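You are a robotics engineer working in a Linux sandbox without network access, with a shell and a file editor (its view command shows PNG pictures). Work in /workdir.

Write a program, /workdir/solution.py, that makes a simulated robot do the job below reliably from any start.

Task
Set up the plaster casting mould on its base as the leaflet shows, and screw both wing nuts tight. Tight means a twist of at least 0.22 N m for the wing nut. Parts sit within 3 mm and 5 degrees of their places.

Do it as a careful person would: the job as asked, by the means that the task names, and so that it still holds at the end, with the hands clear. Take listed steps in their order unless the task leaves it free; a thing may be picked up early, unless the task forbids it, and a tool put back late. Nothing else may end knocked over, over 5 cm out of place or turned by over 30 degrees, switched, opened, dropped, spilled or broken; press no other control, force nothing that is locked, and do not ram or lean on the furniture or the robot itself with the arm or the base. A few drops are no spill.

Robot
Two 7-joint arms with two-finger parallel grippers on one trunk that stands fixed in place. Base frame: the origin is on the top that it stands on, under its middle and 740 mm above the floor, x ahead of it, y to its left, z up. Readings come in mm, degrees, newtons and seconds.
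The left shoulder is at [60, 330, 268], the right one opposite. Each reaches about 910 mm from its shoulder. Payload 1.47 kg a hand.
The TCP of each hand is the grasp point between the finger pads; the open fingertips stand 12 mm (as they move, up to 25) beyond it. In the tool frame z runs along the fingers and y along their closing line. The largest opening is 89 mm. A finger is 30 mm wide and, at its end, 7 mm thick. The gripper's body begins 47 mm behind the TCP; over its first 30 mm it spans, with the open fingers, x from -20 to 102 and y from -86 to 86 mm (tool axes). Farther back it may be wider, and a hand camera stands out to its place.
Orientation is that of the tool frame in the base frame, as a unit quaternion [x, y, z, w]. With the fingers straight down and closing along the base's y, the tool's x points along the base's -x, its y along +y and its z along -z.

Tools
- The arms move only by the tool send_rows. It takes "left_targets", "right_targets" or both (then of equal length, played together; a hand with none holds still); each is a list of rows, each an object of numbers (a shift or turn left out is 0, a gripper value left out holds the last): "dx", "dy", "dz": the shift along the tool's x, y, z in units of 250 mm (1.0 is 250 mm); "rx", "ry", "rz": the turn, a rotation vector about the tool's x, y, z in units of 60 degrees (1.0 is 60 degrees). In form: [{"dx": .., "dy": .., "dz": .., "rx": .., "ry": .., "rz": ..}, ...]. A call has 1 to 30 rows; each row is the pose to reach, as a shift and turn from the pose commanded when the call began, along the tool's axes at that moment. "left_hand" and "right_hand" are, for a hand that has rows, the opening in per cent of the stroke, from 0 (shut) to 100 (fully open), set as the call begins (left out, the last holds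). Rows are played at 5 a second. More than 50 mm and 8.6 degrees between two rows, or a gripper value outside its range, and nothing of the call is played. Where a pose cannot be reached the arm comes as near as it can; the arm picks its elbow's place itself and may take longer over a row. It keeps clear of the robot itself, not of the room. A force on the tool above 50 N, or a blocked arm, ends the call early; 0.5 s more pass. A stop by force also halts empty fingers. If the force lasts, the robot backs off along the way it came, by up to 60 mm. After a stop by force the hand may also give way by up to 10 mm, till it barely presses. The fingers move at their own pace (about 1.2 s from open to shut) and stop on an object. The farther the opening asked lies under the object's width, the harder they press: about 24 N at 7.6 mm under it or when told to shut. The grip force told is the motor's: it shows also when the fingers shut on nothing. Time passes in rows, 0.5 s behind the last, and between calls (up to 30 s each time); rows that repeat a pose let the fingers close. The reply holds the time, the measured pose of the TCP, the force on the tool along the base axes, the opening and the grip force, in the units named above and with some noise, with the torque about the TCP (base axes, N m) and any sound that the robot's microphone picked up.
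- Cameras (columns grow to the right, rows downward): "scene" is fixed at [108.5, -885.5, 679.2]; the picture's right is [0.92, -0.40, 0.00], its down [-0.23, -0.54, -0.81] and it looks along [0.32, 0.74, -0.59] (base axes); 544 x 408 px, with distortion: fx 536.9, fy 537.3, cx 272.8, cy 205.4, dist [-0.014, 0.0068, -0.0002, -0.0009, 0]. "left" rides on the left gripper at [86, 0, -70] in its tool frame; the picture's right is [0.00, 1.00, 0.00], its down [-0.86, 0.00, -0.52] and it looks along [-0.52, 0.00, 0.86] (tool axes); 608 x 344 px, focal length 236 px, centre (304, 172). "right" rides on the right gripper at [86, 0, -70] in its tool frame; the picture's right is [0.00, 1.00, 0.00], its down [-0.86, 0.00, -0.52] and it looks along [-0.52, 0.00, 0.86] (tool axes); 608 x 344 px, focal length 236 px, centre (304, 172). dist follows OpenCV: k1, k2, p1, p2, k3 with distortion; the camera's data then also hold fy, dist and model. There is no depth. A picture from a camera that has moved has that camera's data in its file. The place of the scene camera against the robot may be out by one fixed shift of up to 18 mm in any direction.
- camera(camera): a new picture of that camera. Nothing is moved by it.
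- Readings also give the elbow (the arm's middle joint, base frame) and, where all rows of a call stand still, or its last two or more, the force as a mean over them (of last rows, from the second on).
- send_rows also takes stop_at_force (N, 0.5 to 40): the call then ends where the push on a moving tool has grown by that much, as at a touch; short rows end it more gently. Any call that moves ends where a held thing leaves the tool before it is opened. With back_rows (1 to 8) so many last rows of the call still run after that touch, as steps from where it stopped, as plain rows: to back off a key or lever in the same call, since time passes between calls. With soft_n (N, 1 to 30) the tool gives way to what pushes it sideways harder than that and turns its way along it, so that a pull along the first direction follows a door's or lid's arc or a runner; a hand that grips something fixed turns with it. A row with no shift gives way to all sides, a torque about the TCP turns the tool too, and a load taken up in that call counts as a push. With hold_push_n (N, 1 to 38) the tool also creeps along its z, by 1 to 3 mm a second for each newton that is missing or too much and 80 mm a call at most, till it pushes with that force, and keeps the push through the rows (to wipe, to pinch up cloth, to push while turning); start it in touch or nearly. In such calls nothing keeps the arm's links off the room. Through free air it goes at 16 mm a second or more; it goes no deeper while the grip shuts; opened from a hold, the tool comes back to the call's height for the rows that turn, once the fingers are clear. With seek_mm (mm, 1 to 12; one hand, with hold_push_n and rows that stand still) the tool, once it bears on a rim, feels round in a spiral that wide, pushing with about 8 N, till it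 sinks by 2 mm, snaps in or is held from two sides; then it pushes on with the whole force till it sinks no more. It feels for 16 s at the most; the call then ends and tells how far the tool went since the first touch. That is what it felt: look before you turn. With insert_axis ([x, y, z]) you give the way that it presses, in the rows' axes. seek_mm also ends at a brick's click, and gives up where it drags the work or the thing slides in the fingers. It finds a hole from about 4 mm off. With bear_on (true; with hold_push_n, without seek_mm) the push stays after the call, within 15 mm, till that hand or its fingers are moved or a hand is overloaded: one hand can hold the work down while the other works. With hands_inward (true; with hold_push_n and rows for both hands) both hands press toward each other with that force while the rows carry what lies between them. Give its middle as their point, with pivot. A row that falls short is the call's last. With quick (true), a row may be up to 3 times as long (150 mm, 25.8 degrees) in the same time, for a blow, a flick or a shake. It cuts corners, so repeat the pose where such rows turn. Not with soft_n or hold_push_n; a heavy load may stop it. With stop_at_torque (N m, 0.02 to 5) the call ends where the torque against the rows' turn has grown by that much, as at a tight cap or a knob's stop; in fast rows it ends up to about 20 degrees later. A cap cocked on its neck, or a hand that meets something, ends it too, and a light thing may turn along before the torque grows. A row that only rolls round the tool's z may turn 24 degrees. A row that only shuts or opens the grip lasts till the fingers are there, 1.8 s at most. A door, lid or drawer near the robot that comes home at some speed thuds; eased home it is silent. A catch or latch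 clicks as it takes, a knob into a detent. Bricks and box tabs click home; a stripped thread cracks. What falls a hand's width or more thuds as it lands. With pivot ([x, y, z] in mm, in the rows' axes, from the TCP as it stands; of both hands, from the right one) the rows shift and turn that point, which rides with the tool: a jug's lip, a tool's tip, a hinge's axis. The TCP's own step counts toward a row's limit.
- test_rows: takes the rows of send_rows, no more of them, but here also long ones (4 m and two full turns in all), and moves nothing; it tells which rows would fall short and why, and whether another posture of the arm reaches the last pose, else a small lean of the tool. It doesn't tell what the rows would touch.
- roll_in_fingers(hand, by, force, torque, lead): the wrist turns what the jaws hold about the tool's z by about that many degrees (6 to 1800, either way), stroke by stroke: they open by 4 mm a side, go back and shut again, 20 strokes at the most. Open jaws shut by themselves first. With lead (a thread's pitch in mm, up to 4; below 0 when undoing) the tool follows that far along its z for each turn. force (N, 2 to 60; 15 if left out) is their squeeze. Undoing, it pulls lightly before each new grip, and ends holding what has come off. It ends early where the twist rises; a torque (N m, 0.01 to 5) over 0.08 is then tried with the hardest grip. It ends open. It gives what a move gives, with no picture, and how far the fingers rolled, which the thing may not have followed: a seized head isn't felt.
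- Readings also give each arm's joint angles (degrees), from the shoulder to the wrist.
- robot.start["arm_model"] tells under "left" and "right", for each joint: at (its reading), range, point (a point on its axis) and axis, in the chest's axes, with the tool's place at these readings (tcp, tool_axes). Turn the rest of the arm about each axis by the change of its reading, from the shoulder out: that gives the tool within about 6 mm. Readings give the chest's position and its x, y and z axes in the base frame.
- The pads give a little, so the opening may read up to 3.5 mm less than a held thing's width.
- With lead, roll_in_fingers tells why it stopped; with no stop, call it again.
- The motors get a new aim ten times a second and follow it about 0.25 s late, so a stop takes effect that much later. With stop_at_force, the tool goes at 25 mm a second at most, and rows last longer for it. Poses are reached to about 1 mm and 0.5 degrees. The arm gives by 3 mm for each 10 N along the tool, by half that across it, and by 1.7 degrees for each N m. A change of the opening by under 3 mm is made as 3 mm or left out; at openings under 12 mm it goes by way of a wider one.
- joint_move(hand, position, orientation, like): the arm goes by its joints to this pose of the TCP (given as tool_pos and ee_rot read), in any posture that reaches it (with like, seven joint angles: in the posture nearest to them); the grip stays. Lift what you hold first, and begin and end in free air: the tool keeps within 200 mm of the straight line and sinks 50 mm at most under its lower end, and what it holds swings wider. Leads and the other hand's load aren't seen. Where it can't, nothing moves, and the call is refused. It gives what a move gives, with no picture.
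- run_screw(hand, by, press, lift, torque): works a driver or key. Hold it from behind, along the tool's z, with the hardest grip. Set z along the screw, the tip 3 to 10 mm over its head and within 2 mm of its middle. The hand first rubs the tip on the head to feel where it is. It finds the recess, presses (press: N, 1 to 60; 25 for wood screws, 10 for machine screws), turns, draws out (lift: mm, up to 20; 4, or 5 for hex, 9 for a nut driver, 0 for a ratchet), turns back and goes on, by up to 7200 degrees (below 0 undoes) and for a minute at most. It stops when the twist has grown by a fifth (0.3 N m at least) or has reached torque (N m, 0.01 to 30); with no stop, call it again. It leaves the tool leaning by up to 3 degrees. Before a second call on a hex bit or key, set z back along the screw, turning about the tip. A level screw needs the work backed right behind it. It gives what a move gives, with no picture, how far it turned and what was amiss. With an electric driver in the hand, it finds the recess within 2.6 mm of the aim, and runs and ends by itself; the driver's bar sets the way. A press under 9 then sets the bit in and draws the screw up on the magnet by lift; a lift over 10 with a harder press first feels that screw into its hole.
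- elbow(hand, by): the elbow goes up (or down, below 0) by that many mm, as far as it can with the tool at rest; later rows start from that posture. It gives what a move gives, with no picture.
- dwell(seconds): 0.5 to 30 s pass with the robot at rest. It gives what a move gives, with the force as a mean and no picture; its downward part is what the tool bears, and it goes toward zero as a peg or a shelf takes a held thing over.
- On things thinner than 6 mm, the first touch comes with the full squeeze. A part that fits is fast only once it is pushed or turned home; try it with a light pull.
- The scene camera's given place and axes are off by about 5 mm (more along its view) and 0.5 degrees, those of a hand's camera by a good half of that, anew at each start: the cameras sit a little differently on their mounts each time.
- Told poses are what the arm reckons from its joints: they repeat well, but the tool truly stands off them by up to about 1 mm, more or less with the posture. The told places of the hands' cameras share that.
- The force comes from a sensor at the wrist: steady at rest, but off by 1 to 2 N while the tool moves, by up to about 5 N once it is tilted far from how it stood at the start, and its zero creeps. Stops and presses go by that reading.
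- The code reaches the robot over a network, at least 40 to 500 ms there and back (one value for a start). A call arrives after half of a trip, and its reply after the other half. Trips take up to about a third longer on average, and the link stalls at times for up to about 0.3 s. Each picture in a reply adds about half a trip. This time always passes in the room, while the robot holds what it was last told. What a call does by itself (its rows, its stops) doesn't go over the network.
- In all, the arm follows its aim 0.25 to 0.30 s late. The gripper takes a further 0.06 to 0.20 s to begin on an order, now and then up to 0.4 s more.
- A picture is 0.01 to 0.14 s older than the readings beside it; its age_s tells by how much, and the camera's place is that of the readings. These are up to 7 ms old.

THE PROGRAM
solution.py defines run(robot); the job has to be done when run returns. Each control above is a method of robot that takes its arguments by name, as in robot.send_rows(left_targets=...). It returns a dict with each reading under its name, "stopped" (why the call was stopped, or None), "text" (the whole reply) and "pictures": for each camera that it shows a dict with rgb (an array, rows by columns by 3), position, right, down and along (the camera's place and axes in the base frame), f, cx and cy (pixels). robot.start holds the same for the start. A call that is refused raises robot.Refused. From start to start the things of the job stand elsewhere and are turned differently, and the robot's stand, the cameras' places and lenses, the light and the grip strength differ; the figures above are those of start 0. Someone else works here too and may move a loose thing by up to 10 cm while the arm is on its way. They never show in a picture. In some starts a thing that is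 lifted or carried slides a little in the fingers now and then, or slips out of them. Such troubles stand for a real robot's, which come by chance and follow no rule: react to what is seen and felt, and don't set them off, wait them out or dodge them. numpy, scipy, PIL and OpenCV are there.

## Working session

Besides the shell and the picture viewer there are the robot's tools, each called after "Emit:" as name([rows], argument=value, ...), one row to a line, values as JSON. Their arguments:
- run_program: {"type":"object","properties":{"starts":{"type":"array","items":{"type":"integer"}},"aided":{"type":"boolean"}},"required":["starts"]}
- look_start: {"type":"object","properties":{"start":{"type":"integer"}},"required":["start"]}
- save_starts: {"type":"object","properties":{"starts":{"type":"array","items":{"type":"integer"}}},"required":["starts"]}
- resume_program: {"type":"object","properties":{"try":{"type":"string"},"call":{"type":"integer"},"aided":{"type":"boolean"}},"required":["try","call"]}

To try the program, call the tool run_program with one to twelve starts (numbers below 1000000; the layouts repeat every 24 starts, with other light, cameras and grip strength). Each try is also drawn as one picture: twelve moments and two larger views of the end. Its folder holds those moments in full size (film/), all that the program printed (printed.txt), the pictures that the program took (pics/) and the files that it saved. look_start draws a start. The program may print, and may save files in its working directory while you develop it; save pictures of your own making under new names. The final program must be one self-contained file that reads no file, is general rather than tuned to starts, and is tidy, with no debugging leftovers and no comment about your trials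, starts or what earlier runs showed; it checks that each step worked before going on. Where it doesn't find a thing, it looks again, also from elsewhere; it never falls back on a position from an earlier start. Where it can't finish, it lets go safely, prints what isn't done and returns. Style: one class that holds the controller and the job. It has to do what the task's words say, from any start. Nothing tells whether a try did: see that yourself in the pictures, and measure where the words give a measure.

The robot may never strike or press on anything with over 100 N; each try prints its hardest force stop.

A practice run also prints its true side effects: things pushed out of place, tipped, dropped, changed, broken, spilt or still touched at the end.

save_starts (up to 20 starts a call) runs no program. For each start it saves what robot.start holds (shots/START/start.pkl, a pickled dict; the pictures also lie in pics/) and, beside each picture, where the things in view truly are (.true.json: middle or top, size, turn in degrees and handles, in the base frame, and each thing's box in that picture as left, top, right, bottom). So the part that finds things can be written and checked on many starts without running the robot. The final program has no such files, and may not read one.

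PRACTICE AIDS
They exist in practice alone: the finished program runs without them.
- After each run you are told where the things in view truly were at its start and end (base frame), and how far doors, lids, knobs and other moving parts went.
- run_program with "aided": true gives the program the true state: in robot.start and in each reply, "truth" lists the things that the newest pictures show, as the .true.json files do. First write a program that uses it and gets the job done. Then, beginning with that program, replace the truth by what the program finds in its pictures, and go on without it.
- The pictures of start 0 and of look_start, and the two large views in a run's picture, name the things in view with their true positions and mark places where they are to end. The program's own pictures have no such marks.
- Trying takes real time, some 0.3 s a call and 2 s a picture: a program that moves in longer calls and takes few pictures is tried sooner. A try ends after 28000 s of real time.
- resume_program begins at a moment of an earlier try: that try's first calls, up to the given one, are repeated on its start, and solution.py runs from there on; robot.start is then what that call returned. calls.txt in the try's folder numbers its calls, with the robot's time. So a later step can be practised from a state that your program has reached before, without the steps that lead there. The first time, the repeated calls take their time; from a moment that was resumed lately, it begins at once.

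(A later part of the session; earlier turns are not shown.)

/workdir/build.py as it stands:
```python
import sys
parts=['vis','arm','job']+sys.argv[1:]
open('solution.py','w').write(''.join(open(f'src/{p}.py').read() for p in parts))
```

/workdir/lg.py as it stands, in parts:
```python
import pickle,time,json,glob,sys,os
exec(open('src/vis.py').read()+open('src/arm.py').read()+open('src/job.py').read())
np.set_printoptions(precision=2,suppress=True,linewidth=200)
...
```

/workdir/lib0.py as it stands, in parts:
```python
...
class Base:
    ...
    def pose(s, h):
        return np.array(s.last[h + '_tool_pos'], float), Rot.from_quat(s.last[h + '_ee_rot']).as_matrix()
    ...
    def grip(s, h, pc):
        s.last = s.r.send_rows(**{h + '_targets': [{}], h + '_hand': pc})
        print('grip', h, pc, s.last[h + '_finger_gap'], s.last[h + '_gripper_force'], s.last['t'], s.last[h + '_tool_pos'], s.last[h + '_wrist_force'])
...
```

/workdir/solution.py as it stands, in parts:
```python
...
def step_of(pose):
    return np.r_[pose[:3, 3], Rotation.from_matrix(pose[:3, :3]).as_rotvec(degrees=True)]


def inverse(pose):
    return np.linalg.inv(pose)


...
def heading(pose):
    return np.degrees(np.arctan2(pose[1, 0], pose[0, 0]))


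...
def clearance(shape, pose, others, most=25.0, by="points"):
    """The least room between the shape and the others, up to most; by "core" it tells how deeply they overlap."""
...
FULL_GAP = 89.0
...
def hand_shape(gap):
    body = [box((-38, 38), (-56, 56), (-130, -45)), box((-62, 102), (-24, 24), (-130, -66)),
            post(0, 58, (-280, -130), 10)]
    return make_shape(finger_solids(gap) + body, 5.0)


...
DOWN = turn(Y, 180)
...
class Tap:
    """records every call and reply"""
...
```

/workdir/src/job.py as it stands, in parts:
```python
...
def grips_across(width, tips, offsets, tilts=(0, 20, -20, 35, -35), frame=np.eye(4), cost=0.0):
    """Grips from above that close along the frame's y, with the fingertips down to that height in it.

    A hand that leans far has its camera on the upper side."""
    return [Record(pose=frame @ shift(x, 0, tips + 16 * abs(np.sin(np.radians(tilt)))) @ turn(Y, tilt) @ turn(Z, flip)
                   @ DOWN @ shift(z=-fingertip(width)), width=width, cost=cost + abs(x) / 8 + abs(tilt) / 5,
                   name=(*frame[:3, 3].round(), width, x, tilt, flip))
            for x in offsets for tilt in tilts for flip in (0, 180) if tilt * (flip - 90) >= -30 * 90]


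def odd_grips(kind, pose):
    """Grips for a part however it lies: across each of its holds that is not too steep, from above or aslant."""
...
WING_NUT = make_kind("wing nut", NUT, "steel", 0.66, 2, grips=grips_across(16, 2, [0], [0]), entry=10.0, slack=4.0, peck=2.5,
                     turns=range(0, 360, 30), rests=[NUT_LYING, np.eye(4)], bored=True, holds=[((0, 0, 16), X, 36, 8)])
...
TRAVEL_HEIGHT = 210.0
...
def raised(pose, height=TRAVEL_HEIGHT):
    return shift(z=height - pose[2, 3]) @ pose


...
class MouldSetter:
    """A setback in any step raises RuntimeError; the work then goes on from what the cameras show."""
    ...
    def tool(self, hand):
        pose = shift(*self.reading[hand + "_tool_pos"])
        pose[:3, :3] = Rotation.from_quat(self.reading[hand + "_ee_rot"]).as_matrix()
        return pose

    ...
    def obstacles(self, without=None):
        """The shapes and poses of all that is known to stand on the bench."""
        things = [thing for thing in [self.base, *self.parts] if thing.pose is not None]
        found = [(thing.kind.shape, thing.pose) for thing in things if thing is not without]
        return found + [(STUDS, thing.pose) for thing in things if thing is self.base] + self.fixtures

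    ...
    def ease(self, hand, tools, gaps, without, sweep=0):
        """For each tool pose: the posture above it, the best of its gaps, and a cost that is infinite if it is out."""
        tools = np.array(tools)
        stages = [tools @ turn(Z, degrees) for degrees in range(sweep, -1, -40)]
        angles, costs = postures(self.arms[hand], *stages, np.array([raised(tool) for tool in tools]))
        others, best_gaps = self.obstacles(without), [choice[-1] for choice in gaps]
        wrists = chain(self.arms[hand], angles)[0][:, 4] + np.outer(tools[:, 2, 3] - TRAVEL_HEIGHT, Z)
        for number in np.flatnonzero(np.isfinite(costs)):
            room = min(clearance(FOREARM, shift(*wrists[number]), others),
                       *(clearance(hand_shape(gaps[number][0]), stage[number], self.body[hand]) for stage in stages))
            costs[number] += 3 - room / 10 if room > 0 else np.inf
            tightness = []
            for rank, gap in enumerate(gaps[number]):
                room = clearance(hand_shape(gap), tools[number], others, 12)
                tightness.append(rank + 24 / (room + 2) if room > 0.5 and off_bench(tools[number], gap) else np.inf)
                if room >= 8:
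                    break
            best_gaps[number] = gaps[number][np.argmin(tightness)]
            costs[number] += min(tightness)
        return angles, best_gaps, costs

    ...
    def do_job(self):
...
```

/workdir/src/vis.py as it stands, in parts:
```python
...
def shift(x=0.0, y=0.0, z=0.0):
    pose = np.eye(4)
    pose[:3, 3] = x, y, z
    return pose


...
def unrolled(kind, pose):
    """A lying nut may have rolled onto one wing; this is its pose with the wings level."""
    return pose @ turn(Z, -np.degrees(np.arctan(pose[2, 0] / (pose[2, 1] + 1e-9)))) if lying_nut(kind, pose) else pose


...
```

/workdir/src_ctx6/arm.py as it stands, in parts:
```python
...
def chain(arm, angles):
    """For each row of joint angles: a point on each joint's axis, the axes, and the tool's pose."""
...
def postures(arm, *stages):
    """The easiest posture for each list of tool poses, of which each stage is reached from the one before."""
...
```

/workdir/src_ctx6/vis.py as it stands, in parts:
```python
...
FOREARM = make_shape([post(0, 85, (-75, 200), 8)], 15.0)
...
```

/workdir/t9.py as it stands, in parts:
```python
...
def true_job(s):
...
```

```bash
cd /workdir && python - <<'E'
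s=open('src/job.py').read()
s=s.replace("""*(clearance(hand_shape(gaps[number][0]), stage[number], self.body[hand]) for stage in stages))""","""*(clearance(hand_shape(gaps[number][-1]), stage[number], self.body[hand]) for stage in stages))""")
s=s.replace("""room = clearance(hand_shape(gap), tools[number], others, 12)""","""room = clearance(hand_shape(gap), tools[number], others + self.body[hand], 12)""")
open('src/job.py','w').write(s)
E
cat > src/main.py <<'E'
def _ps(T): return np.r_[T[:3,3],heading(T)].round(1)
def _tilt(T): return np.degrees(np.arccos(np.clip(T[2,2],-1,1)))
class Dev(MouldSetter):
    drops=0; fuse=None
    def note(s, what, *a):
        n='#%d'%s.robot.n
        if what=='find':
            part,poses,scores=a
            o=np.argsort(scores)[::-1][:3]
            s.lastfind='%s %s'%(part.kind.name,np.array(scores)[o])
            who=_sys._getframe(2).f_code.co_name
            if who!='follow' or not len(o) or max(scores)<part.kind.sure:
                print(n,'find' if who=='spot' else 'FIND',part.kind.name,'; '.join('%s tilt%.0f %.2f'%(_ps(poses[i]),_tilt(poses[i]),scores[i]) for i in o[:1]),np.array(scores)[o[1:]])
        elif what=='held':
            load,view=a
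            print(n,'held',step_of(inverse(view.tool)@load.part.pose@inverse(load.held)).round(1))
        elif what=='follow': print(n,'   follow',_ps(a[0].pose),'%.2f'%a[1],s.lastfind)
        elif what in('peck','firm','wiggle','seek'): print(n,what,'short %.1f'%a[1],s.reading[a[0].hand+'_wrist_force'])
        elif what=='confirm': print(n,'CONFIRM',a[0].kind.name,step_of(a[1]).round(1),'q%.2f'%a[2],'t',s.reading['t'])
        elif what=='twist': print(n,'twist',a[1])
        elif what=='inspect': print(n,'INSPECT',np.array(a[1]))
        else: print(n,what,_ps(s.tool(a[0])),s.reading[a[0]+'_wrist_force'],s.reading[a[0]+'_wrist_torque'],s.gap(a[0]))
    def take(s,way):
        print('TAKE',way.part.kind.name,way.hand,'grip',step_of(way.grip.pose@DOWN).round(),'gap',way.gap,'cost %.1f'%way.cost,'#%d'%s.robot.n)
        s.fuse=None
        got=MouldSetter.take(s,way)
        if got and s.drops<DROPS and s.rng.random()<DROP_P: s.fuse=s.rng.integers(0,5)
        return got
    def check_load(s):
        if s.load and s.fuse is not None:
            s.fuse-=1
            if s.fuse<0:
                s.fuse=None; s.drops+=1; h=s.load.hand
                print('#%d'%s.robot.n,'INJECTED DROP',s.load.part.kind.name,_ps(s.tool(h)))
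                for gap in (s.load.width+6,0): s.reading=s.robot.send_rows(**{h+'_targets':[dict(dx=0)],h+'_hand':float(100*gap/FULL_GAP)})
        MouldSetter.check_load(s)
    def lose(s,part,pose=None):
        MouldSetter.lose(s,part,pose); print('#%d'%s.robot.n,'LOSE',part.kind.name,None if part.lost is None else _ps(part.lost))
    def hand_over(s,m):
        print('#%d'%s.robot.n,'HANDOVER',len(m),'cost %.1f'%m[0].cost); return MouldSetter.hand_over(s,m)
def run(robot):
    t0=_time.time()
    job = Dev(Tap(robot)); job.rng=np.random.default_rng(int(robot.start['pictures']['scene']['rgb'].sum())%100000+SEED)
    out=_sys.stdout; _sys.stdout=open('log.txt','w',buffering=1)
    try: job.do_job()
    except Exception:
        import traceback; traceback.print_exc(file=_sys.stdout); print('CRASH',file=out)
    _sys.stdout=out
    L=open('log.txt').read()
    print('END t',job.reading['t'],'real',round(_time.time()-t0),'cpu',round(_time.process_time()),'setbacks',L.count('Setback'),'drops',job.drops,L.strip().split('\n')[-1][:80])
E
echo "DROPS, DROP_P, SEED = 0, 0.0, 0" > src/cfg.py
python t9.py 14 4 6 2>&1 | tail; python build.py dev cfg main; python -m pyflakes solution.py 2>/dev/null | head; python -c "import solution"
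```

```text
14: bL x0 t0 c5 | pL x0 t0 c12 | lR x0 t0 c6 | lR x0 t0 c8 | lR x0 t0 c5 | eR x29 t0 c10 | eR x-29 t0 c10 | cR x6 t0 c6 | cR x6 t0 c6 | ~FAIL no grip on the wing nut is within reach ~wL x5 t1 c5 | z4 9s
4: bL x0 t20 c10 | pL x0 t0 c12 | lL x0 t0 c6 | lL x0 t0 c6 | lR x0 t0 c8 | eR x29 t0 c10 | eR x29 t0 c10 | cR x6 t0 c6 | cR x6 t0 c6 | ~wR x-16 t0 c5 | z4 ~wR x-1 t0 c5 | z4 9s
6: bR x0 t0 c5 | pR x0 t0 c12 | lR x0 t0 c6 | lR x0 t0 c6 | lR x0 t0 c5 | eR x29 t0 c10 | eR x29 t0 c10 | cR x6 t0 c6 | cR x6 t20 c10 | ~wL x4 t5 c5 | z4 ~wL x-9 t1 c5 | z4 9s
```

```bash
cd /workdir && cat > t43.py <<'E'
from t9 import *
job=true_job(14)
nut=[p for p in job.parts if p.kind is WING_NUT and p.pose is not None and p.pose[0,3]<150][0]
src=unrolled(WING_NUT,nut.pose); print(job.base.pose.round(2))
for g in odd_grips(WING_NUT,src):
    T=src@g.pose
    if abs(g.name[-2])<45: continue
    h='right'
    a,c=postures(job.arms[h],T[None],raised(T)[None])
    if not np.isfinite(c[0]): continue
    w=chain(job.arms[h],a)[0][:,4]+(T[2,3]-TRAVEL_HEIGHT)*Z
    print(g.name[-2:],T[:3,3],w,[(round(float(clearance(hand_shape(g.width+m),T,job.body[h])),1),round(float(clearance(hand_shape(g.width+m),T,job.obstacles(nut))),1)) for m in (22,13,7)],clearance(FOREARM,shift(*w[0]),job.obstacles(nut)))
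    print([round(float(clearance(hand_shape(43),T,[o])),1) for o in job.obstacles(nut)])
E
python t43.py | cut -c1-200 | head -50
```

```text
[[   0.03   -1.     -0.    293.37]
 [   1.      0.03   -0.   -255.11]
 [   0.     -0.      1.      0.05]
 [   0.      0.      0.      1.  ]]
(45, 180) [ 100.15 -242.51   28.77] [[ 225.2  -251.48  254.53]] [(-0.1, -6.7), (-0.0, -6.7), (2.0, -6.7)] 25.0
[-6.7, 25.0, 25.0, 25.0, 25.0, 25.0, 25.0, 25.0, 25.0, 25.0, 25.0, 25.0, 25.0, 25.0, 25.0, 25.0, 25.0, 25.0, 25.0]
(45, 180) [ 100.15 -242.51   32.27] [[ 225.2  -251.48  258.03]] [(-0.1, -4.3), (1.8, -4.3), (2.1, -4.3)] 25.0
[-4.3, 25.0, 25.0, 25.0, 25.0, 25.0, 25.0, 25.0, 25.0, 25.0, 25.0, 25.0, 25.0, 25.0, 25.0, 25.0, 25.0, 25.0, 25.0]
```

```bash
cd /workdir && sed -n 3,14p src_ctx6/job.py; sed -i 's/if tilt \* (flip - 90) >= -30 \* 90\]/if tilt * (90 - flip) >= -30 * 90]/' src/job.py; python t43.py | cut -c1-200 | head; python t9.py 14 4 6 2>&1 | tail
```

```text
# ---------------------------------------------------------------- how each kind of part is gripped and where it goes

def grips_across(width, tips, offsets, tilts=(0, 20, -20, 35, -35), frame=np.eye(4), cost=0.0):
    """Grips from above that close along the frame's y, with the fingertips down to that height in it.

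    A hand that leans far has its camera on the upper side."""
    return [Record(pose=frame @ shift(x, 0, tips + 16 * abs(np.sin(np.radians(tilt)))) @ turn(Y, tilt) @ turn(Z, flip)
                   @ DOWN @ shift(z=-fingertip(width)), width=width, cost=cost + abs(x) / 8 + abs(tilt) / 5)
            for x in offsets for tilt in tilts for flip in (0, 180) if tilt * (flip - 90) >= -20 * 90]


def make_kind(name, shape, colour, sure, count=1, **more):
[[   0.03   -1.     -0.    293.37]
 [   1.      0.03   -0.   -255.11]
 [   0.     -0.      1.      0.05]
 [   0.      0.      0.      1.  ]]
(45, 0) [ 100.15 -242.51   28.77] [[ 244.16 -282.83  239.25]] [(-0.1, 15.8), (-0.0, 15.8), (2.0, 15.8)] 25.0
[15.8, 25.0, 25.0, 25.0, 25.0, 25.0, 25.0, 25.0, 25.0, 25.0, 25.0, 25.0, 25.0, 25.0, 25.0, 25.0, 25.0, 25.0, 25.0]
(45, 0) [ 100.15 -242.51   32.27] [[ 244.16 -282.83  242.75]] [(-0.1, 18.6), (1.8, 18.6), (2.1, 18.6)] 25.0
[18.6, 25.0, 25.0, 25.0, 25.0, 25.0, 25.0, 25.0, 25.0, 25.0, 25.0, 25.0, 25.0, 25.0, 25.0, 25.0, 25.0, 25.0, 25.0]
14: bL x0 t0 c5 | pL x0 t0 c12 | lR x0 t0 c6 | lR x0 t0 c8 | lR x0 t0 c5 | eR x29 t0 c10 | eR x-29 t0 c10 | cR x6 t0 c6 | cR x6 t0 c6 | ~wR x4 t45 c29 | z4 ~wL x5 t1 c5 | z4 9s
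4: bL x0 t20 c10 | pL x0 t0 c12 | lL x0 t0 c6 | lL x0 t0 c6 | lR x0 t0 c8 | eR x29 t0 c10 | eR x29 t0 c10 | cR x6 t0 c6 | cR x6 t0 c6 | ~wR x-16 t0 c5 | z4 ~wR x-1 t0 c5 | z4 9s
6: bR x0 t0 c5 | pR x0 t0 c12 | lR x0 t0 c6 | lR x0 t0 c6 | lR x0 t0 c5 | eR x29 t0 c10 | eR x29 t0 c10 | cR x6 t0 c6 | cR x6 t20 c10 | ~wL x4 t5 c5 | z4 ~wL x-9 t1 c5 | z4 9s
```

```bash
cd /workdir && python build.py dev cfg main && python -c "import solution"
```

```text
(no output)
```

Emit:
run_program(starts=[110,124,126,103,106,111,112,113], aided=true)

```text
start 110: the program ran to its end; ended at 1492 s after 554 calls; force stops 0; side effects: none; picture: runs/028_start110/film.png
truly, at the start (base frame, mm): mould base middle [294.0, -255.0, 44.0], turned -92.0 degrees; pink bead mould middle [278.0, -50.0, 10.0], turned 6.0 degrees; blue dentil mould middle [163.0, 82.0, 10.0], turned -170.0 degrees; long board middle [417.0, -265.0, 31.0], turned -90.0 degrees; long board middle [457.0, -265.0, 31.0], turned -90.0 degrees; long board middle [497.0, -265.0, 31.0], turned -90.0 degrees; end board middle [280.0, -454.0, 28.0], turned 0.0 degrees; clamp block middle [411.0, -453.0, 27.0], turned 21.0 degrees; end board middle [280.0, -496.0, 28.0], turned 0.0 degrees; clamp block middle [471.0, -523.0, 27.0], turned -129.0 degrees; wing nut middle [90.0, -243.0, 8.0], turned 97.0 degrees; wing nut middle [411.0, -47.0, 8.0], turned 162.0 degrees; dimmer knob middle [320.0, 140.0, 7.0], turned -90.0 degrees; dimmer knob middle [260.0, 140.0, 7.0], turned -90.0 degrees; dimmer knob middle [320.0, 194.0, 7.0], turned -90.0 degrees; mould leaflet middle [624.0, -265.0, 133.0], turned -90.0 degrees
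truly, at the end (base frame, mm): mould base middle [294.0, -255.0, 44.0], turned -92.0 degrees; pink bead mould middle [278.0, -50.0, 10.0], turned 6.0 degrees; blue dentil mould middle [163.0, 82.0, 10.0], turned -170.0 degrees; long board middle [417.0, -265.0, 31.0], turned -90.0 degrees; long board middle [457.0, -265.0, 31.0], turned -90.0 degrees; long board middle [497.0, -265.0, 31.0], turned -90.0 degrees; end board middle [280.0, -454.0, 28.0], turned 0.0 degrees; clamp block middle [411.0, -453.0, 27.0], turned 21.0 degrees; end board middle [280.0, -496.0, 28.0], turned 0.0 degrees; clamp block middle [471.0, -523.0, 27.0], turned -129.0 degrees; wing nut middle [90.0, -243.0, 8.0], turned 97.0 degrees; wing nut middle [411.0, -47.0, 8.0], turned 162.0 degrees; grid frame middle [363.0, 394.0, 4.0], turned -90.0 degrees; cover plate middle [447.0, 387.0, 10.0], turned -90.0 degrees; dimmer module middle [225.0, 602.0, 22.0], turned -90.0 degrees; dimmer knob middle [320.0, 194.0, 7.0], turned -90.0 degrees
END t 1492.3 real 1172 cpu 327 setbacks 20 drops 0 Not set or not tight: blue mould, pink mould, long board, long board, long board

start 124: the program ran to its end; ended at 1053 s after 513 calls; force stops 0; side effects: none; picture: runs/028_start124/film.png
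truly, at the start (base frame, mm): mould base middle [209.0, -146.0, 44.0], turned -14.0 degrees; pink bead mould middle [283.0, 46.0, 10.0], turned -23.0 degrees; blue dentil mould middle [168.0, 244.0, 10.0], turned -173.0 degrees; long board middle [417.0, -115.0, 31.0], turned -90.0 degrees; long board middle [457.0, -115.0, 31.0], turned -90.0 degrees; long board middle [497.0, -115.0, 31.0], turned -90.0 degrees; end board middle [280.0, -304.0, 28.0], turned 0.0 degrees; clamp block middle [424.0, -310.0, 27.0], turned -22.0 degrees; end board middle [280.0, -346.0, 28.0], turned 0.0 degrees; clamp block middle [484.0, -392.0, 27.0], turned 145.0 degrees; wing nut middle [473.0, 22.0, 8.0], turned -83.0 degrees; wing nut middle [425.0, 144.0, 8.0], turned -178.0 degrees; mould leaflet middle [624.0, -115.0, 133.0], turned -90.0 degrees
truly, at the end (base frame, mm): mould base middle [205.0, -147.0, 44.0], turned -14.0 degrees; pink bead mould middle [198.0, -176.0, 28.0], turned -14.0 degrees; blue dentil mould middle [212.0, -119.0, 28.0], turned 166.0 degrees; long board middle [206.0, -148.0, 38.0], turned -14.0 degrees; long board middle [220.0, -91.0, 38.0], turned 166.0 degrees; long board middle [192.0, -204.0, 38.0], turned 166.0 degrees; end board middle [275.0, -165.0, 40.0], turned 76.0 degrees; clamp block middle [112.0, -124.0, 45.0], turned -16.0 degrees; end board middle [138.0, -130.0, 40.0], turned 76.0 degrees; clamp block middle [300.0, -169.0, 45.0], turned 164.0 degrees; wing nut middle [97.0, -120.0, 82.0], turned -59.0 degrees; wing nut middle [314.0, -175.0, 82.0], turned -119.0 degrees; dimmer knob middle [320.0, 344.0, 7.0], turned -90.0 degrees; dimmer knob middle [260.0, 344.0, 7.0], turned -90.0 degrees; dimmer knob middle [320.0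, 290.0, 7.0], turned -90.0 degrees; dimmer knob middle [260.0, 290.0, 7.0], turned -90.0 degrees
END t 1052.9 real 891 cpu 118 setbacks 1 drops 0 The mould is set up and both wing nuts are tight.

start 126: the program ran to its end; ended at 1183 s after 621 calls; force stops 0; side effects: none; picture: runs/028_start126/film.png
truly, at the start (base frame, mm): mould base middle [224.0, -51.0, 44.0], turned -22.0 degrees; pink bead mould middle [307.0, 238.0, 10.0], turned -2.0 degrees; blue dentil mould middle [175.0, 136.0, 10.0], turned -13.0 degrees; long board middle [417.0, -115.0, 31.0], turned -90.0 degrees; long board middle [457.0, -115.0, 31.0], turned -90.0 degrees; long board middle [497.0, -115.0, 31.0], turned -90.0 degrees; end board middle [280.0, -304.0, 28.0], turned 0.0 degrees; clamp block middle [445.0, -314.0, 27.0], turned 48.0 degrees; end board middle [280.0, -346.0, 28.0], turned 0.0 degrees; clamp block middle [192.0, -254.0, 27.0], turned 23.0 degrees; wing nut middle [473.0, 96.0, 8.0], turned -147.0 degrees; wing nut middle [344.0, -223.0, 8.0], turned 169.0 degrees; mould leaflet middle [621.0, -95.0, 133.0], turned -90.0 degrees
truly, at the end (base frame, mm): mould base middle [224.0, -50.0, 44.0], turned -22.0 degrees; pink bead mould middle [213.0, -77.0, 28.0], turned -21.0 degrees; blue dentil mould middle [235.0, -24.0, 28.0], turned -21.0 degrees; long board middle [202.0, -104.0, 38.0], turned 158.0 degrees; long board middle [245.0, 3.0, 38.0], turned -22.0 degrees; long board middle [224.0, -50.0, 38.0], turned 159.0 degrees; end board middle [289.0, -76.0, 40.0], turned -112.0 degrees; clamp block middle [314.0, -97.0, 45.0], turned -165.0 degrees; end board middle [158.0, -25.0, 40.0], turned 68.0 degrees; clamp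 block middle [135.0, -15.0, 45.0], turned -22.0 degrees; wing nut middle [328.0, -92.0, 82.0], turned -123.0 degrees; wing nut middle [120.0, -9.0, 82.0], turned -94.0 degrees; dimmer knob middle [320.0, 290.0, 7.0], turned -90.0 degrees; dimmer knob middle [260.0, 290.0, 7.0], turned -90.0 degrees; switch leaflet middle [624.0, 540.0, 133.0], turned -90.0 degrees
END t 1183.1 real 1046 cpu 142 setbacks 3 drops 0 The mould is set up and both wing nuts are tight.

start 103: the program ran to its end; ended at 1055 s after 530 calls; force stops 0; side effects: none; picture: runs/028_start103/film.png
truly, at the start (base frame, mm): mould base middle [237.0, -166.0, 44.0], turned -87.0 degrees; pink bead mould middle [228.0, 21.0, 10.0], turned -3.0 degrees; long board middle [417.0, -165.0, 31.0], turned -90.0 degrees; long board middle [457.0, -165.0, 31.0], turned -90.0 degrees; long board middle [497.0, -165.0, 31.0], turned -90.0 degrees; end board middle [280.0, -354.0, 28.0], turned 0.0 degrees; clamp block middle [423.0, -338.0, 27.0], turned 114.0 degrees; end board middle [280.0, -396.0, 28.0], turned 0.0 degrees; clamp block middle [478.0, -443.0, 27.0], turned 57.0 degrees; wing nut middle [370.0, -45.0, 8.0], turned -124.0 degrees; wing nut middle [383.0, 119.0, 8.0], turned 153.0 degrees; mould leaflet middle [618.0, -155.0, 133.0], turned -91.0 degrees; dimmer knob middle [320.0, 240.0, 7.0], turned -90.0 degrees
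truly, at the end (base frame, mm): mould base middle [236.0, -165.0, 44.0], turned -87.0 degrees; pink bead mould middle [207.0, -167.0, 28.0], turned -87.0 degrees; blue dentil mould middle [265.0, -164.0, 28.0], turned 93.0 degrees; long board middle [178.0, -169.0, 38.0], turned 93.0 degrees; long board middle [236.0, -165.0, 38.0], turned 93.0 degrees; long board middle [294.0, -162.0, 38.0], turned 93.0 degrees; end board middle [232.0, -96.0, 40.0], turned -177.0 degrees; clamp block middle [241.0, -261.0, 45.0], turned 94.0 degrees; end board middle [240.0, -235.0, 40.0], turned 3.0 degrees; clamp block middle [231.0, -68.0, 45.0], turned -87.0 degrees; wing nut middle [230.0, -53.0, 82.0], turned 172.0 degrees; wing nut middle [243.0, -277.0, 82.0], turned 72.0 degrees; dimmer knob middle [320.0, 294.0, 7.0], turned -90.0 degrees; dimmer knob middle [260.0, 294.0, 7.0], turned -90.0 degrees; grid frame middle [363.0, 494.0, 4.0], turned -90.0 degrees; cover plate middle [447.0, 487.0, 10.0], turned -90.0 degrees
END t 1054.6 real 929 cpu 127 setbacks 1 drops 0 The mould is set up and both wing nuts are tight.

start 106: the program ran to its end; ended at 1864 s after 726 calls; force stops 0; side effects: none; picture: runs/028_start106/film.png
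truly, at the start (base frame, mm): mould base middle [272.0, -316.0, 44.0], turned -87.0 degrees; pink bead mould middle [360.0, -91.0, 10.0], turned 174.0 degrees; blue dentil mould middle [208.0, -39.0, 10.0], turned -171.0 degrees; long board middle [417.0, -315.0, 31.0], turned -90.0 degrees; long board middle [457.0, -315.0, 31.0], turned -90.0 degrees; long board middle [497.0, -315.0, 31.0], turned -90.0 degrees; end board middle [280.0, -504.0, 28.0], turned 0.0 degrees; clamp block middle [472.0, -588.0, 27.0], turned 24.0 degrees; end board middle [280.0, -546.0, 28.0], turned 0.0 degrees; clamp block middle [417.0, -518.0, 27.0], turned 165.0 degrees; wing nut middle [374.0, 44.0, 8.0], turned 119.0 degrees; wing nut middle [276.0, 38.0, 8.0], turned -122.0 degrees; dimmer knob middle [320.0, 90.0, 7.0], turned -90.0 degrees; dimmer knob middle [260.0, 90.0, 7.0], turned -90.0 degrees; dimmer knob middle [320.0, 144.0, 7.0], turned -90.0 degrees; dimmer knob middle [260.0, 144.0, 7.0], turned -90.0 degrees
truly, at the end (base frame, mm): mould base middle [271.0, -316.0, 44.0], turned -87.0 degrees; pink bead mould middle [242.0, -317.0, 28.0], turned -87.0 degrees; blue dentil mould middle [301.0, -315.0, 28.0], turned 93.0 degrees; long board middle [271.0, -316.0, 38.0], turned -87.0 degrees; long board middle [474.0, -309.0, 21.0], turned -79.0 degrees; long board middle [213.0, -319.0, 38.0], turned -87.0 degrees; end board middle [280.0, -504.0, 28.0], turned 0.0 degrees; clamp block middle [472.0, -588.0, 27.0], turned 24.0 degrees; end board middle [280.0, -546.0, 28.0], turned 0.0 degrees; clamp block middle [417.0, -518.0, 27.0], turned 165.0 degrees; wing nut middle [374.0, 44.0, 8.0], turned 119.0 degrees; wing nut middle [276.0, 38.0, 8.0],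 turned -122.0 degrees; grid frame middle [363.0, 344.0, 4.0], turned -90.0 degrees; cover plate middle [447.0, 337.0, 10.0], turned -90.0 degrees; switch leaflet middle [624.0, 340.0, 133.0], turned -90.0 degrees; dimmer knob middle [320.0, 144.0, 7.0], turned -90.0 degrees
END t 1864.2 real 1440 cpu 458 setbacks 20 drops 0 Not set or not tight: long board, end board, end board, clamp, clamp, wing nut,

start 111: the program ran to its end; ended at 1422 s after 750 calls; force stops 0; side effects: none; picture: runs/028_start111/film.png
truly, at the start (base frame, mm): mould base middle [222.0, -137.0, 44.0], turned -177.0 degrees; pink bead mould middle [350.0, 104.0, 10.0], turned 6.0 degrees; blue dentil mould middle [55.0, 107.0, 10.0], turned -163.0 degrees; long board middle [417.0, -115.0, 31.0], turned -90.0 degrees; long board middle [457.0, -115.0, 31.0], turned -90.0 degrees; long board middle [497.0, -115.0, 31.0], turned -90.0 degrees; end board middle [280.0, -304.0, 28.0], turned 0.0 degrees; clamp block middle [338.0, -397.0, 27.0], turned -145.0 degrees; end board middle [280.0, -346.0, 28.0], turned 0.0 degrees; clamp block middle [434.0, -386.0, 27.0], turned 167.0 degrees; wing nut middle [490.0, 21.0, 8.0], turned 106.0 degrees; wing nut middle [384.0, 33.0, 8.0], turned 41.0 degrees; mould leaflet middle [623.0, -108.0, 133.0], turned -91.0 degrees
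truly, at the end (base frame, mm): mould base middle [224.0, -140.0, 44.0], turned -178.0 degrees; pink bead mould middle [223.0, -111.0, 28.0], turned 2.0 degrees; blue dentil mould middle [224.0, -169.0, 28.0], turned -178.0 degrees; long board middle [223.0, -140.0, 38.0], turned 2.0 degrees; long board middle [222.0, -82.0, 38.0], turned 2.0 degrees; long board middle [225.0, -198.0, 38.0], turned -178.0 degrees; end board middle [153.0, -142.0, 40.0], turned 92.0 degrees; clamp block middle [322.0, -130.0, 45.0], turned 152.0 degrees; end board middle [294.0, -137.0, 40.0], turned 92.0 degrees; clamp block middle [128.0, -142.0, 45.0], turned 2.0 degrees; wing nut middle [336.0, -137.0, 82.0], turned -25.0 degrees; wing nut middle [112.0, -143.0, 82.0], turned -39.0 degrees; cover plate middle [447.0, 537.0, 10.0], turned -90.0 degrees; switch leaflet middle [624.0, 540.0, 133.0], turned -90.0 degrees
END t 1422.2 real 1281 cpu 190 setbacks 2 drops 0 The mould is set up and both wing nuts are tight.

start 112: the program ran to its end; ended at 919 s after 399 calls; force stops 0; side effects: none; picture: runs/028_start112/film.png
truly, at the start (base frame, mm): mould base middle [226.0, -115.0, 44.0], turned 179.0 degrees; pink bead mould middle [415.0, 201.0, 10.0], turned -155.0 degrees; blue dentil mould middle [256.0, 152.0, 10.0], turned 7.0 degrees; long board middle [417.0, -115.0, 31.0], turned -90.0 degrees; long board middle [457.0, -115.0, 31.0], turned -90.0 degrees; long board middle [497.0, -115.0, 31.0], turned -90.0 degrees; end board middle [280.0, -304.0, 28.0], turned 0.0 degrees; clamp block middle [457.0, -256.0, 27.0], turned 143.0 degrees; end board middle [280.0, -346.0, 28.0], turned 0.0 degrees; clamp block middle [447.0, -410.0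, 27.0], turned 17.0 degrees; wing nut middle [447.0, 22.0, 8.0], turned -158.0 degrees; wing nut middle [88.0, 165.0, 8.0], turned 120.0 degrees; mould leaflet middle [624.0, -115.0, 133.0], turned -90.0 degrees
truly, at the end (base frame, mm): mould base middle [226.0, -113.0, 44.0], turned 179.0 degrees; pink bead mould middle [226.0, -142.0, 28.0], turned -1.0 degrees; blue dentil mould middle [227.0, -85.0, 28.0], turned -1.0 degrees; long board middle [226.0, -114.0, 38.0], turned -1.0 degrees; long board middle [227.0, -56.0, 38.0], turned -1.0 degrees; long board middle [226.0, -172.0, 38.0], turned -1.0 degrees; end board middle [156.0, -113.0, 40.0], turned 90.0 degrees; clamp block middle [129.0, -112.0, 45.0], turned -1.0 degrees; end board middle [296.0, -115.0, 40.0], turned -91.0 degrees; clamp block middle [322.0, -114.0, 45.0], turned 180.0 degrees; wing nut middle [447.0, 22.0, 8.0], turned -158.0 degrees; wing nut middle [88.0, 165.0, 8.0], turned 120.0 degrees; grid frame middle [363.0, 544.0, 4.0], turned -90.0 degrees; cover plate middle [447.0, 537.0, 10.0], turned -90.0 degrees; switch leaflet middle [624.0, 540.0, 133.0], turned -90.0 degrees
END t 708.6 real 961 cpu 322 setbacks 20 drops 0 Not set or not tight: wing nut, wing nut

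start 113: the program ran to its end; ended at 1065 s after 533 calls; force stops 0; side effects: none; picture: runs/028_start113/film.png
truly, at the start (base frame, mm): mould base middle [269.0, -321.0, 44.0], turned -94.0 degrees; pink bead mould middle [307.0, -116.0, 10.0], turned 2.0 degrees; blue dentil mould middle [221.0, -6.0, 10.0], turned 124.0 degrees; long board middle [417.0, -315.0, 31.0], turned -90.0 degrees; long board middle [457.0, -315.0, 31.0], turned -90.0 degrees; long board middle [497.0, -315.0, 31.0], turned -90.0 degrees; end board middle [280.0, -504.0, 28.0], turned 0.0 degrees; clamp block middle [435.0, -457.0, 27.0], turned 161.0 degrees; end board middle [280.0, -546.0, 28.0], turned 0.0 degrees; clamp block middle [412.0, -528.0, 27.0], turned -157.0 degrees; wing nut middle [413.0, -77.0, 8.0], turned 41.0 degrees; wing nut middle [409.0, -154.0, 8.0], turned 7.0 degrees; mould leaflet middle [624.0, -315.0, 133.0], turned -90.0 degrees; dimmer knob middle [320.0, 90.0, 7.0], turned -90.0 degrees; dimmer knob middle [260.0, 90.0, 7.0], turned -90.0 degrees; dimmer knob middle [320.0, 144.0, 7.0], turned -90.0 degrees
truly, at the end (base frame, mm): mould base middle [269.0, -319.0, 44.0], turned -95.0 degrees; pink bead mould middle [240.0, -317.0, 28.0], turned 86.0 degrees; blue dentil mould middle [298.0, -321.0, 28.0], turned -94.0 degrees; long board middle [269.0, -319.0, 38.0], turned -94.0 degrees; long board middle [326.0, -324.0, 38.0], turned 85.0 degrees; long board middle [211.0, -314.0, 38.0], turned -94.0 degrees; end board middle [274.0, -248.0, 40.0], turned -4.0 degrees; clamp block middle [277.0, -223.0, 45.0], turned -95.0 degrees; end board middle [263.0, -389.0, 40.0], turned -4.0 degrees; clamp block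 middle [261.0, -416.0, 45.0], turned 86.0 degrees; wing nut middle [277.0, -208.0, 82.0], turned 39.0 degrees; wing nut middle [260.0, -431.0, 82.0], turned -118.0 degrees; grid frame middle [363.0, 344.0, 4.0], turned -90.0 degrees; dimmer module middle [359.0, 552.0, 22.0], turned -90.0 degrees; cover plate middle [447.0, 337.0, 10.0], turned -90.0 degrees; red switch middle [426.0, 552.0, 19.0], turned -90.0 degrees
END t 1064.6 real 920 cpu 131 setbacks 2 drops 0 The mould is set up and both wing nuts are tight.
```

```bash
cd /workdir && head -c 3500 runs/028_start110/log.txt | cut -c1-170; echo; grep Setback runs/028_start110/log.txt | uniq -c | head
```

```text
#14 find base [ 295.6 -254.5   -0.    88.1] tilt0 0.73 [0.53 0.46]
#32 find pink mould [278.9 -49.9   0.    6.2] tilt0 0.75 [0.44 0.31]
#32 find blue mould [163.9  79.8   0.   12. ] tilt0 0.66 [0.43 0.37]
#32 find long board [ 417.3 -264.6    6.    89.9] tilt0 0.74 [0.7  0.69]
#32 find long board [ 497.2 -264.3    6.    90.2] tilt0 0.70 [0.69 0.48]
#32 find long board [ 457.6 -264.7    6.    89.9] tilt0 0.69 [0.48 0.47]
#32 find end board [ 280.1 -453.5    6.    -0.4] tilt0 0.73 [0.69 0.53]
#32 find end board [ 280.3 -495.9    6.     0.2] tilt0 0.69 []
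#32 find clamp [ 396.  -458.1    0.    20.5] tilt0 0.86 [0.83 0.73]
#32 find clamp [ 481.9 -510.2    0.  -129.1] tilt0 0.83 [0.65 0.4 ]
#32 find wing nut [  80.5 -243.8    7.8   96.4] tilt90 0.77 [0.64 0.59]
#32 find wing nut [407.9 -56.    8.  163.3] tilt90 0.64 [0.59 0.51]
#46 FIND blue mould [ 164.6   76.9    6.1 -169.2] tilt5 0.65 [0.65 0.63]
#59 FIND blue mould [ 162.8   78.9   28.7 -170. ] tilt163 0.58 [0.56 0.49]
Setback: the blue mould is not to be seen
#72 FIND blue mould [ 165.1   75.3    7.5 -170.6] tilt9 0.60 [0.6  0.57]
#85 FIND blue mould [162.6  77.   -0.    9.6] tilt0 0.58 [0.5 0.5]
Setback: the blue mould is not to be seen
#98 FIND blue mould [164.6  80.    2.5   8.5] tilt4 0.70 [0.67 0.66]
#111 FIND blue mould [163.1  77.7   0.    8.8] tilt0 0.54 [0.54 0.46]
Setback: the blue mould is not to be seen
#124 FIND blue mould [163.8  81.2   0.    9.9] tilt0 0.60 [0.56 0.54]
#137 FIND blue mould [165.3  77.1   0.    9.9] tilt0 0.59 [0.51 0.39]
Setback: the blue mould is not to be seen
#150 FIND blue mould [161.8  78.   -0.    9.4] tilt0 0.69 [0.68 0.65]
#163 FIND blue mould [168.2  78.6  22.2   9.8] tilt175 0.56 [0.55 0.54]
Setback: the blue mould is not to be seen
#176 FIND blue mould [ 165.    79.3   21.7 -170.1] tilt179 0.75 [0.67 0.58]
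#189 FIND blue mould [ 163.6   82.7   25.7 -170.3] tilt173 0.58 [0.56 0.52]
Setback: the blue mould is not to be seen
#202 FIND blue mould [166.4  80.6  24.3   9.8] tilt177 0.76 [0.7  0.69]
#215 FIND blue mould [168.7  82.9  21.7  11.4] tilt176 0.57 [0.56 0.53]
Setback: the blue mould is not to be seen
#228 FIND blue mould [166.2  82.9   2.5   7.3] tilt5 0.80 [0.69 0.67]
#241 FIND blue mould [169.4  85.3  25.1  10.2] tilt176 0.54 [0.53 0.45]
Setback: the blue mould is not to be seen
#254 FIND blue mould [163.1  83.4   0.    9.6] tilt0 0.75 [0.7  0.68]
#267 FIND blue mould [164.2  86.3  -0.    9.8] tilt0 0.57 [0.52 0.51]
Setback: the blue mould is not to be seen
#280 FIND blue mould [ 163.2   82.6   21.7 -169.5] tilt173 0.73 [0.71 0.7 ]
#293 FIND blue mould [ 164.8   85.9    3.8 -170. ] tilt3 0.58 [0.53 0.49]
Setback: the blue mould is not to be seen
#306 FIND blue mould [163.   83.6  -0.   10. ] tilt0 0.77 [0.71 0.65]
#319 FIND blue mould [160.1  87.    0.    9.9] tilt0 0.61 [0.52 0.51]
Setback: the blue mould is not to be seen
#332 FIND blue mould [162.7  85.9  -0.    9.3] tilt0 0.71 [0.69 0.59]
#345 FIND blue mould [157.8  85.5  21.3   8.9] tilt176 0.57 [0.52 0.45]
Setback: the blue mould is not to be seen
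#358 FIND blue mould [163.   83.9   0.    9.7] tilt0 0.68 [0.68 0.58]
#371 FIND blue mould [162.4  82.8  27.8   9.7] tilt175 0.57 [0.57 0.45]
Setback: the blue mould is not to be seen
#384 FIND blue mould [163.1  85.1  -0.    8.9] tilt0 0.69 [0.66 0.57]
#397 FIND blue mould [ 162.8   80.1   25.5 -169.7] tilt164 0.56 [0.56 0.47]
Setback: the blue mould is not to be seen
#410 FIND blue mould [163.5  79.    0.    9.5] tilt0 0.67 [0.62 0.47]

     20 Setback: the blue mould is not to be seen
```

```bash
cd /workdir && for s in 124 126 103 111 113 112 106; do echo == $s; grep -B3 -A2 Setback runs/028_start$s/log.txt | cut -c1-150 | head -14; grep INSPECT runs/028_start$s/log.txt | head -3; done
```

```text
== 124
#372    follow [161.1  19.9   0.  -89.4] 0.17 wing nut [0.72 0.72 0.49]
#374 FIND wing nut [  0.3 -51.5   0.   -6.2] tilt0 0.35 [0.31 0.3 ]
#374 LOSE wing nut [161.1  19.9   0.  -89.4]
Setback: the wing nut is not where it was
#389 FIND wing nut [200.9 -16.5  -0.1  70.7] tilt0 0.75 [0.45 0.44]
#389 INSPECT [0.88 0.82 0.8  0.75 0.82 0.75 0.75 0.75 0.84 0.7 ]
#389 INSPECT [0.88 0.82 0.8  0.75 0.82 0.75 0.75 0.75 0.84 0.7 ]
#512 INSPECT [0.89 0.83 0.85 0.75 0.77 0.72 0.74 0.82 0.79 0.73 0.77]
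== 126
#58    follow [308.3 237.9   0.1 178.1] 0.00 pink mould [0.89 0.89 0.56]
   #63 t=156.4 joint_move ['heard: thud', 'stopped (left hand): the held thing left the tool; the commanded pose is now the measured one']
#63 LOSE pink mould [315.  197.6 186.2 149.1]
Setback: the pink mould slipped out of the fingers
#76 FIND pink mould [314.7 193.3  -0.1 142.8] tilt0 0.90 [0.9  0.73]
TAKE pink mould right grip [  0.  -0.  31.   0.  -0. 180.] gap 69 cost 12.6 #76
--
#446    follow [ 342.9 -233.2    8.   170. ] 0.00 wing nut [0.65 0.64 0.28]
   #450 t=866.3 send_rows ['stopped in row 5 (left hand): the held thing left the tool; the commanded pose is now the measured one']
#450 LOSE wing nut [ 342.6 -233.   112.4  169.9]
Setback: the wing nut slipped out of the fingers
#465 FIND wing nut [ 351.4 -204.9    7.7  -17.8] tilt90 0.74 [0.74 0.74]
#465 INSPECT [0.84 0.85 0.74 0.69 0.75 0.68 0.74 0.84 0.31 0.73]
#465 LOSE wing nut [ 351.4 -204.9    7.7  -17.8]
#465 INSPECT [0.84 0.85 0.74 0.69 0.75 0.68 0.74 0.84 0.31 0.73]
#477 INSPECT [0.87 0.92 0.76 0.66 0.85 0.7  0.77 0.86 0.33 0.72]
#618 INSPECT [0.85 0.85 0.72 0.73 0.81 0.7  0.67 0.79 0.29 0.72 0.73]
== 103
#148    follow [ 279.2 -396.3    6.    -0.1] -0.01 end board [0.7 0.7 0.5]
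   #152 t=335.5 send_rows ['stopped in row 5 (right hand): the held thing left the tool; the commanded pose is now the measured one']
#152 LOSE end board [ 278.4 -395.8  122.6   -0.2]
Setback: the end board slipped out of the fingers
   REFUSED joint_move it found no way there; nothing moved
#166 FIND end board [ 289.7 -395.4    5.5    0.5] tilt1 0.80 [0.8  0.79]
#527 INSPECT [0.74 0.76 0.76 0.82 0.73 0.68 0.75 0.79 0.82 0.69 0.67]
== 111
#246    follow [ 222.6 -135.     0.6    2.8] -0.10 base [0.67 0.41 0.17]
#246 CONFIRM end board [-2.9  0.6 -0.1 -0.  -0.5  0.3] q0.62 t 503.1
#246 LOSE end board [ 293.  -131.5   18.4   92.8]
Setback: the end board doesn't seem to sit in its place
#260 FIND end board [ 289.6 -133.8   24.7   92.8] tilt8 0.44 [0.38 0.38]
#275 FIND end board [ 293.3 -136.3   20.8  -86.9] tilt2 0.68 [0.47]
--
#566    follow [238.4  45.    0.  -71.5] 0.03 wing nut [0.69 0.69]
   #571 t=1156.1 joint_move ['heard: thud', 'stopped (left hand): the held thing left the tool; the commanded pose is now the measured one']
#571 LOSE wing nut [274.7 -20.1 198.4 -45.5]
Setback: the wing nut slipped out of the fingers
#585 FIND wing nut [263.8  -4.9  -0.4 -96.9] tilt2 0.76 [0.76 0.75]
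#585 INSPECT [0.93 0.89 0.81 0.89 0.81 0.79 0.75 0.86 0.74 0.75]
#287 INSPECT [0.81 0.76 0.42 0.53 0.54 0.69]
#585 INSPECT [0.93 0.89 0.81 0.89 0.81 0.79 0.75 0.86 0.74 0.75]
#747 INSPECT [0.9  0.85 0.77 0.82 0.8  0.76 0.72 0.82 0.35 0.79 0.77]
== 113
#217    follow [ 408.2 -144.9    7.9    5.5] -0.00 wing nut [0.75 0.75 0.31]
#219 FIND wing nut [ 403.8 -146.8    8.     8.1] tilt90 0.12 []
#219 LOSE wing nut [ 408.2 -144.9    7.9    5.5]
Setback: the wing nut is not where it was
#233 FIND wing nut [334.2 -81.1   8.1  82.4] tilt91 0.80 [0.79 0.78]
TAKE wing nut right grip [  0.  17.  16. -70.  70.  69.] gap 58 cost 5.6 #233
--
#238    follow [335.1 -80.7   8.1  81.2] 0.02 wing nut [0.71 0.71 0.38]
   #243 t=535.6 joint_move ['heard: thud', 'stopped (right hand): the held thing left the tool; the commanded pose is now the measured one']
#243 LOSE wing nut [343.9 -25.5 181.1  25.5]
Setback: the wing nut slipped out of the fingers
#256 FIND wing nut [425.  130.1   6.9 152.7] tilt89 0.82 [0.8 0.8]
TAKE wing nut left grip [  0.  17.  16. -69.  69.  70.] gap 58 cost 5.7 #256
#532 INSPECT [0.87 0.82 0.79 0.75 0.86 0.75 0.76 0.81 0.81 0.7  0.73]
== 112
#138    follow [ 225.  -111.6   -0.    -0.8] 0.00 base [0.82 0.81 0.16]
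#138 CONFIRM long board [-3.2 -0.8  3.1  0.   0.   0.2] q0.53 t 328.9
#138 LOSE long board [ 224.1 -169.8   13.   179.2]
Setback: the long board doesn't seem to sit in its place
#152 FIND long board [ 223.1 -172.4   76.6   -0.3] tilt177 0.35 []
#167 FIND long board [ 225.7 -173.1   13.   179.3] tilt2 0.72 []
#179 FIND long board [ 228.  -178.3   16.9 -179.8] tilt10 0.58 [0.52 0.39]
Setback: the long board is not to be seen
#191 FIND long board [ 224.7 -170.9   12.3   -0.7] tilt0 0.80 [0.55 0.36]
#191 INSPECT [0.89 0.86 0.76 0.76]
--
#196    follow [ 280.2 -304.1    6.1   -0.1] -0.00 end board [0.76 0.76 0.55]
   #200 t=474.9 send_rows ['stopped in row 4 (right hand): the held thing left the tool; the commanded pose is now the measured one']
#200 LOSE end board [ 279.7 -304.8  102.    -0.2]
#191 INSPECT [0.89 0.86 0.76 0.76]
== 106
#120    follow [ 456.9 -315.1    6.1   90. ] 0.00 long board [0.75 0.75 0.61]
   #124 t=291.6 send_rows ['heard: thud', 'stopped in row 6 (right hand): the held thing left the tool; the commanded pose is now the measured one']
#124 LOSE long board [ 457.  -315.4  156.2   89.8]
Setback: the long board slipped out of the fingers
#137 FIND long board [ 459.3 -316.4   32.6  107.3] tilt89 0.38 []
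#151 FIND long board [ 443.9 -318.8   38.4  -75.2] tilt94 0.50 [0.4  0.35]
#163 FIND long board  []
Setback: the long board is not to be seen
#175 FIND long board  []
#189 FIND long board [ 446.  -315.9   23.2  103.2] tilt90 0.61 []
#201 FIND long board [ 458.6 -315.2   29.2  -73.5] tilt93 0.43 [0.39]
Setback: the long board is not to be seen
#211 FIND long board  []
#225 FIND long board  []
```

```bash
cd /workdir && cat > t44.py <<'E'
from lg import *
run,name=sys.argv[1:3]; last={}
log=load(run); n=0
for nm,kw,rep in log[1:]:
    if isinstance(rep,str): continue
    n+=1
    if nm=='camera':
        cur=sorted((tuple(t['centre']),t['yaw'],t['tilt']) for t in rep.get('truth') or [] if name in t['name'])
        new=[c for c in cur if c not in last]
        for c in new: last[c]=1
        if new: print(n,new)
E
python t44.py 028_start126 clamp | tail -22 | cut -c1-150; grep -n -E "CONFIRM|TAKE" runs/028_start126/log.txt | tail -14 | cut -c1-140;  python t44.py 028_start111 clamp | tail -14 | cut -c1-150
```

```text
3 [((192.0, -254.0, 27.0), 23.0, 0), ((445.0, -314.0, 27.0), 48.0, 0)]
221 [((315.0, -87.0, 178.0), 158.0, 0)]
223 [((315.0, -87.0, 127.0), 158.0, 0)]
228 [((314.0, -87.0, 45.0), 158.0, 0)]
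240 [((134.0, -16.0, 174.0), -22.0, 0)]
242 [((136.0, -17.0, 127.0), -22.0, 0)]
247 [((135.0, -15.0, 45.0), -22.0, 0)]
440 [((315.0, -96.0, 45.0), -165.0, 0)]
604 [((314.0, -97.0, 45.0), -165.0, 0)]
89:TAKE end board right grip [ 29.  -0.  49.   0.  -0. 180.] gap 31 cost 9.7 #189
99:#209 CONFIRM end board [-0.7  0.4  0.4 -0.1 -0.2 -0.1] q0.56 t 464.9
100:TAKE clamp right grip [ 6.  0. 59.  0. -0.  0.] gap 46 cost 5.6 #209
109:#228 CONFIRM clamp [ 0.1  0.4  0.3 -0.1  0.3 -0.3] q0.64 t 504.9
110:TAKE clamp right grip [ 15.  -0.  63.  31.   0. 177.] gap 46 cost 9.9 #228
119:#247 CONFIRM clamp [-0.5  0.2 -0.3  0.1  0.6 -0.3] q0.63 t 542.5
120:TAKE wing nut right grip [  0.  17.  16. -69.  69.  69.] gap 58 cost 5.0 #247
128:TAKE wing nut left grip [-0.  0. 27.  0. -0.  0.] gap 38 cost 6.5 #265
188:#440 CONFIRM wing nut [0.4 0.6 2.1 0.  0.2 0.1] q0.50 t 843.7
189:TAKE wing nut left grip [ -0.  17.  16. -69.  69.  69.] gap 58 cost 4.9 #440
202:TAKE wing nut right grip [  0.  17.  17. -68.  68.  70.] gap 43 cost 9.6 #477
209:TAKE wing nut right grip [  0.  -0.  27.   0.  -0. 180.] gap 38 cost 6.9 #494
211:TAKE wing nut right grip [-0.  0. 27.  0. -0.  0.] gap 38 cost 6.9 #497
245:#604 CONFIRM wing nut [-0.6 -0.6  0.6  0.1 -0.2 -0.2] q0.40 t 1154.7
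3 [((338.0, -397.0, 27.0), -145.0, 0), ((434.0, -386.0, 27.0), 167.0, 0)]
368 [((126.0, -141.0, 178.0), 3.0, 0)]
370 [((125.0, -142.0, 128.0), 2.0, 0)]
376 [((127.0, -141.0, 45.0), 3.0, 0)]
388 [((320.0, -132.0, 179.0), -177.0, 0)]
390 [((321.0, -132.0, 127.0), -177.0, 0)]
396 [((129.0, -142.0, 45.0), 2.0, 0), ((320.0, -139.0, 45.0), -177.0, 0)]
523 [((127.0, -143.0, 45.0), 2.0, 0), ((319.0, -139.0, 45.0), -177.0, 0)]
733 [((128.0, -142.0, 45.0), 2.0, 0), ((322.0, -130.0, 45.0), 152.0, 0)]
```

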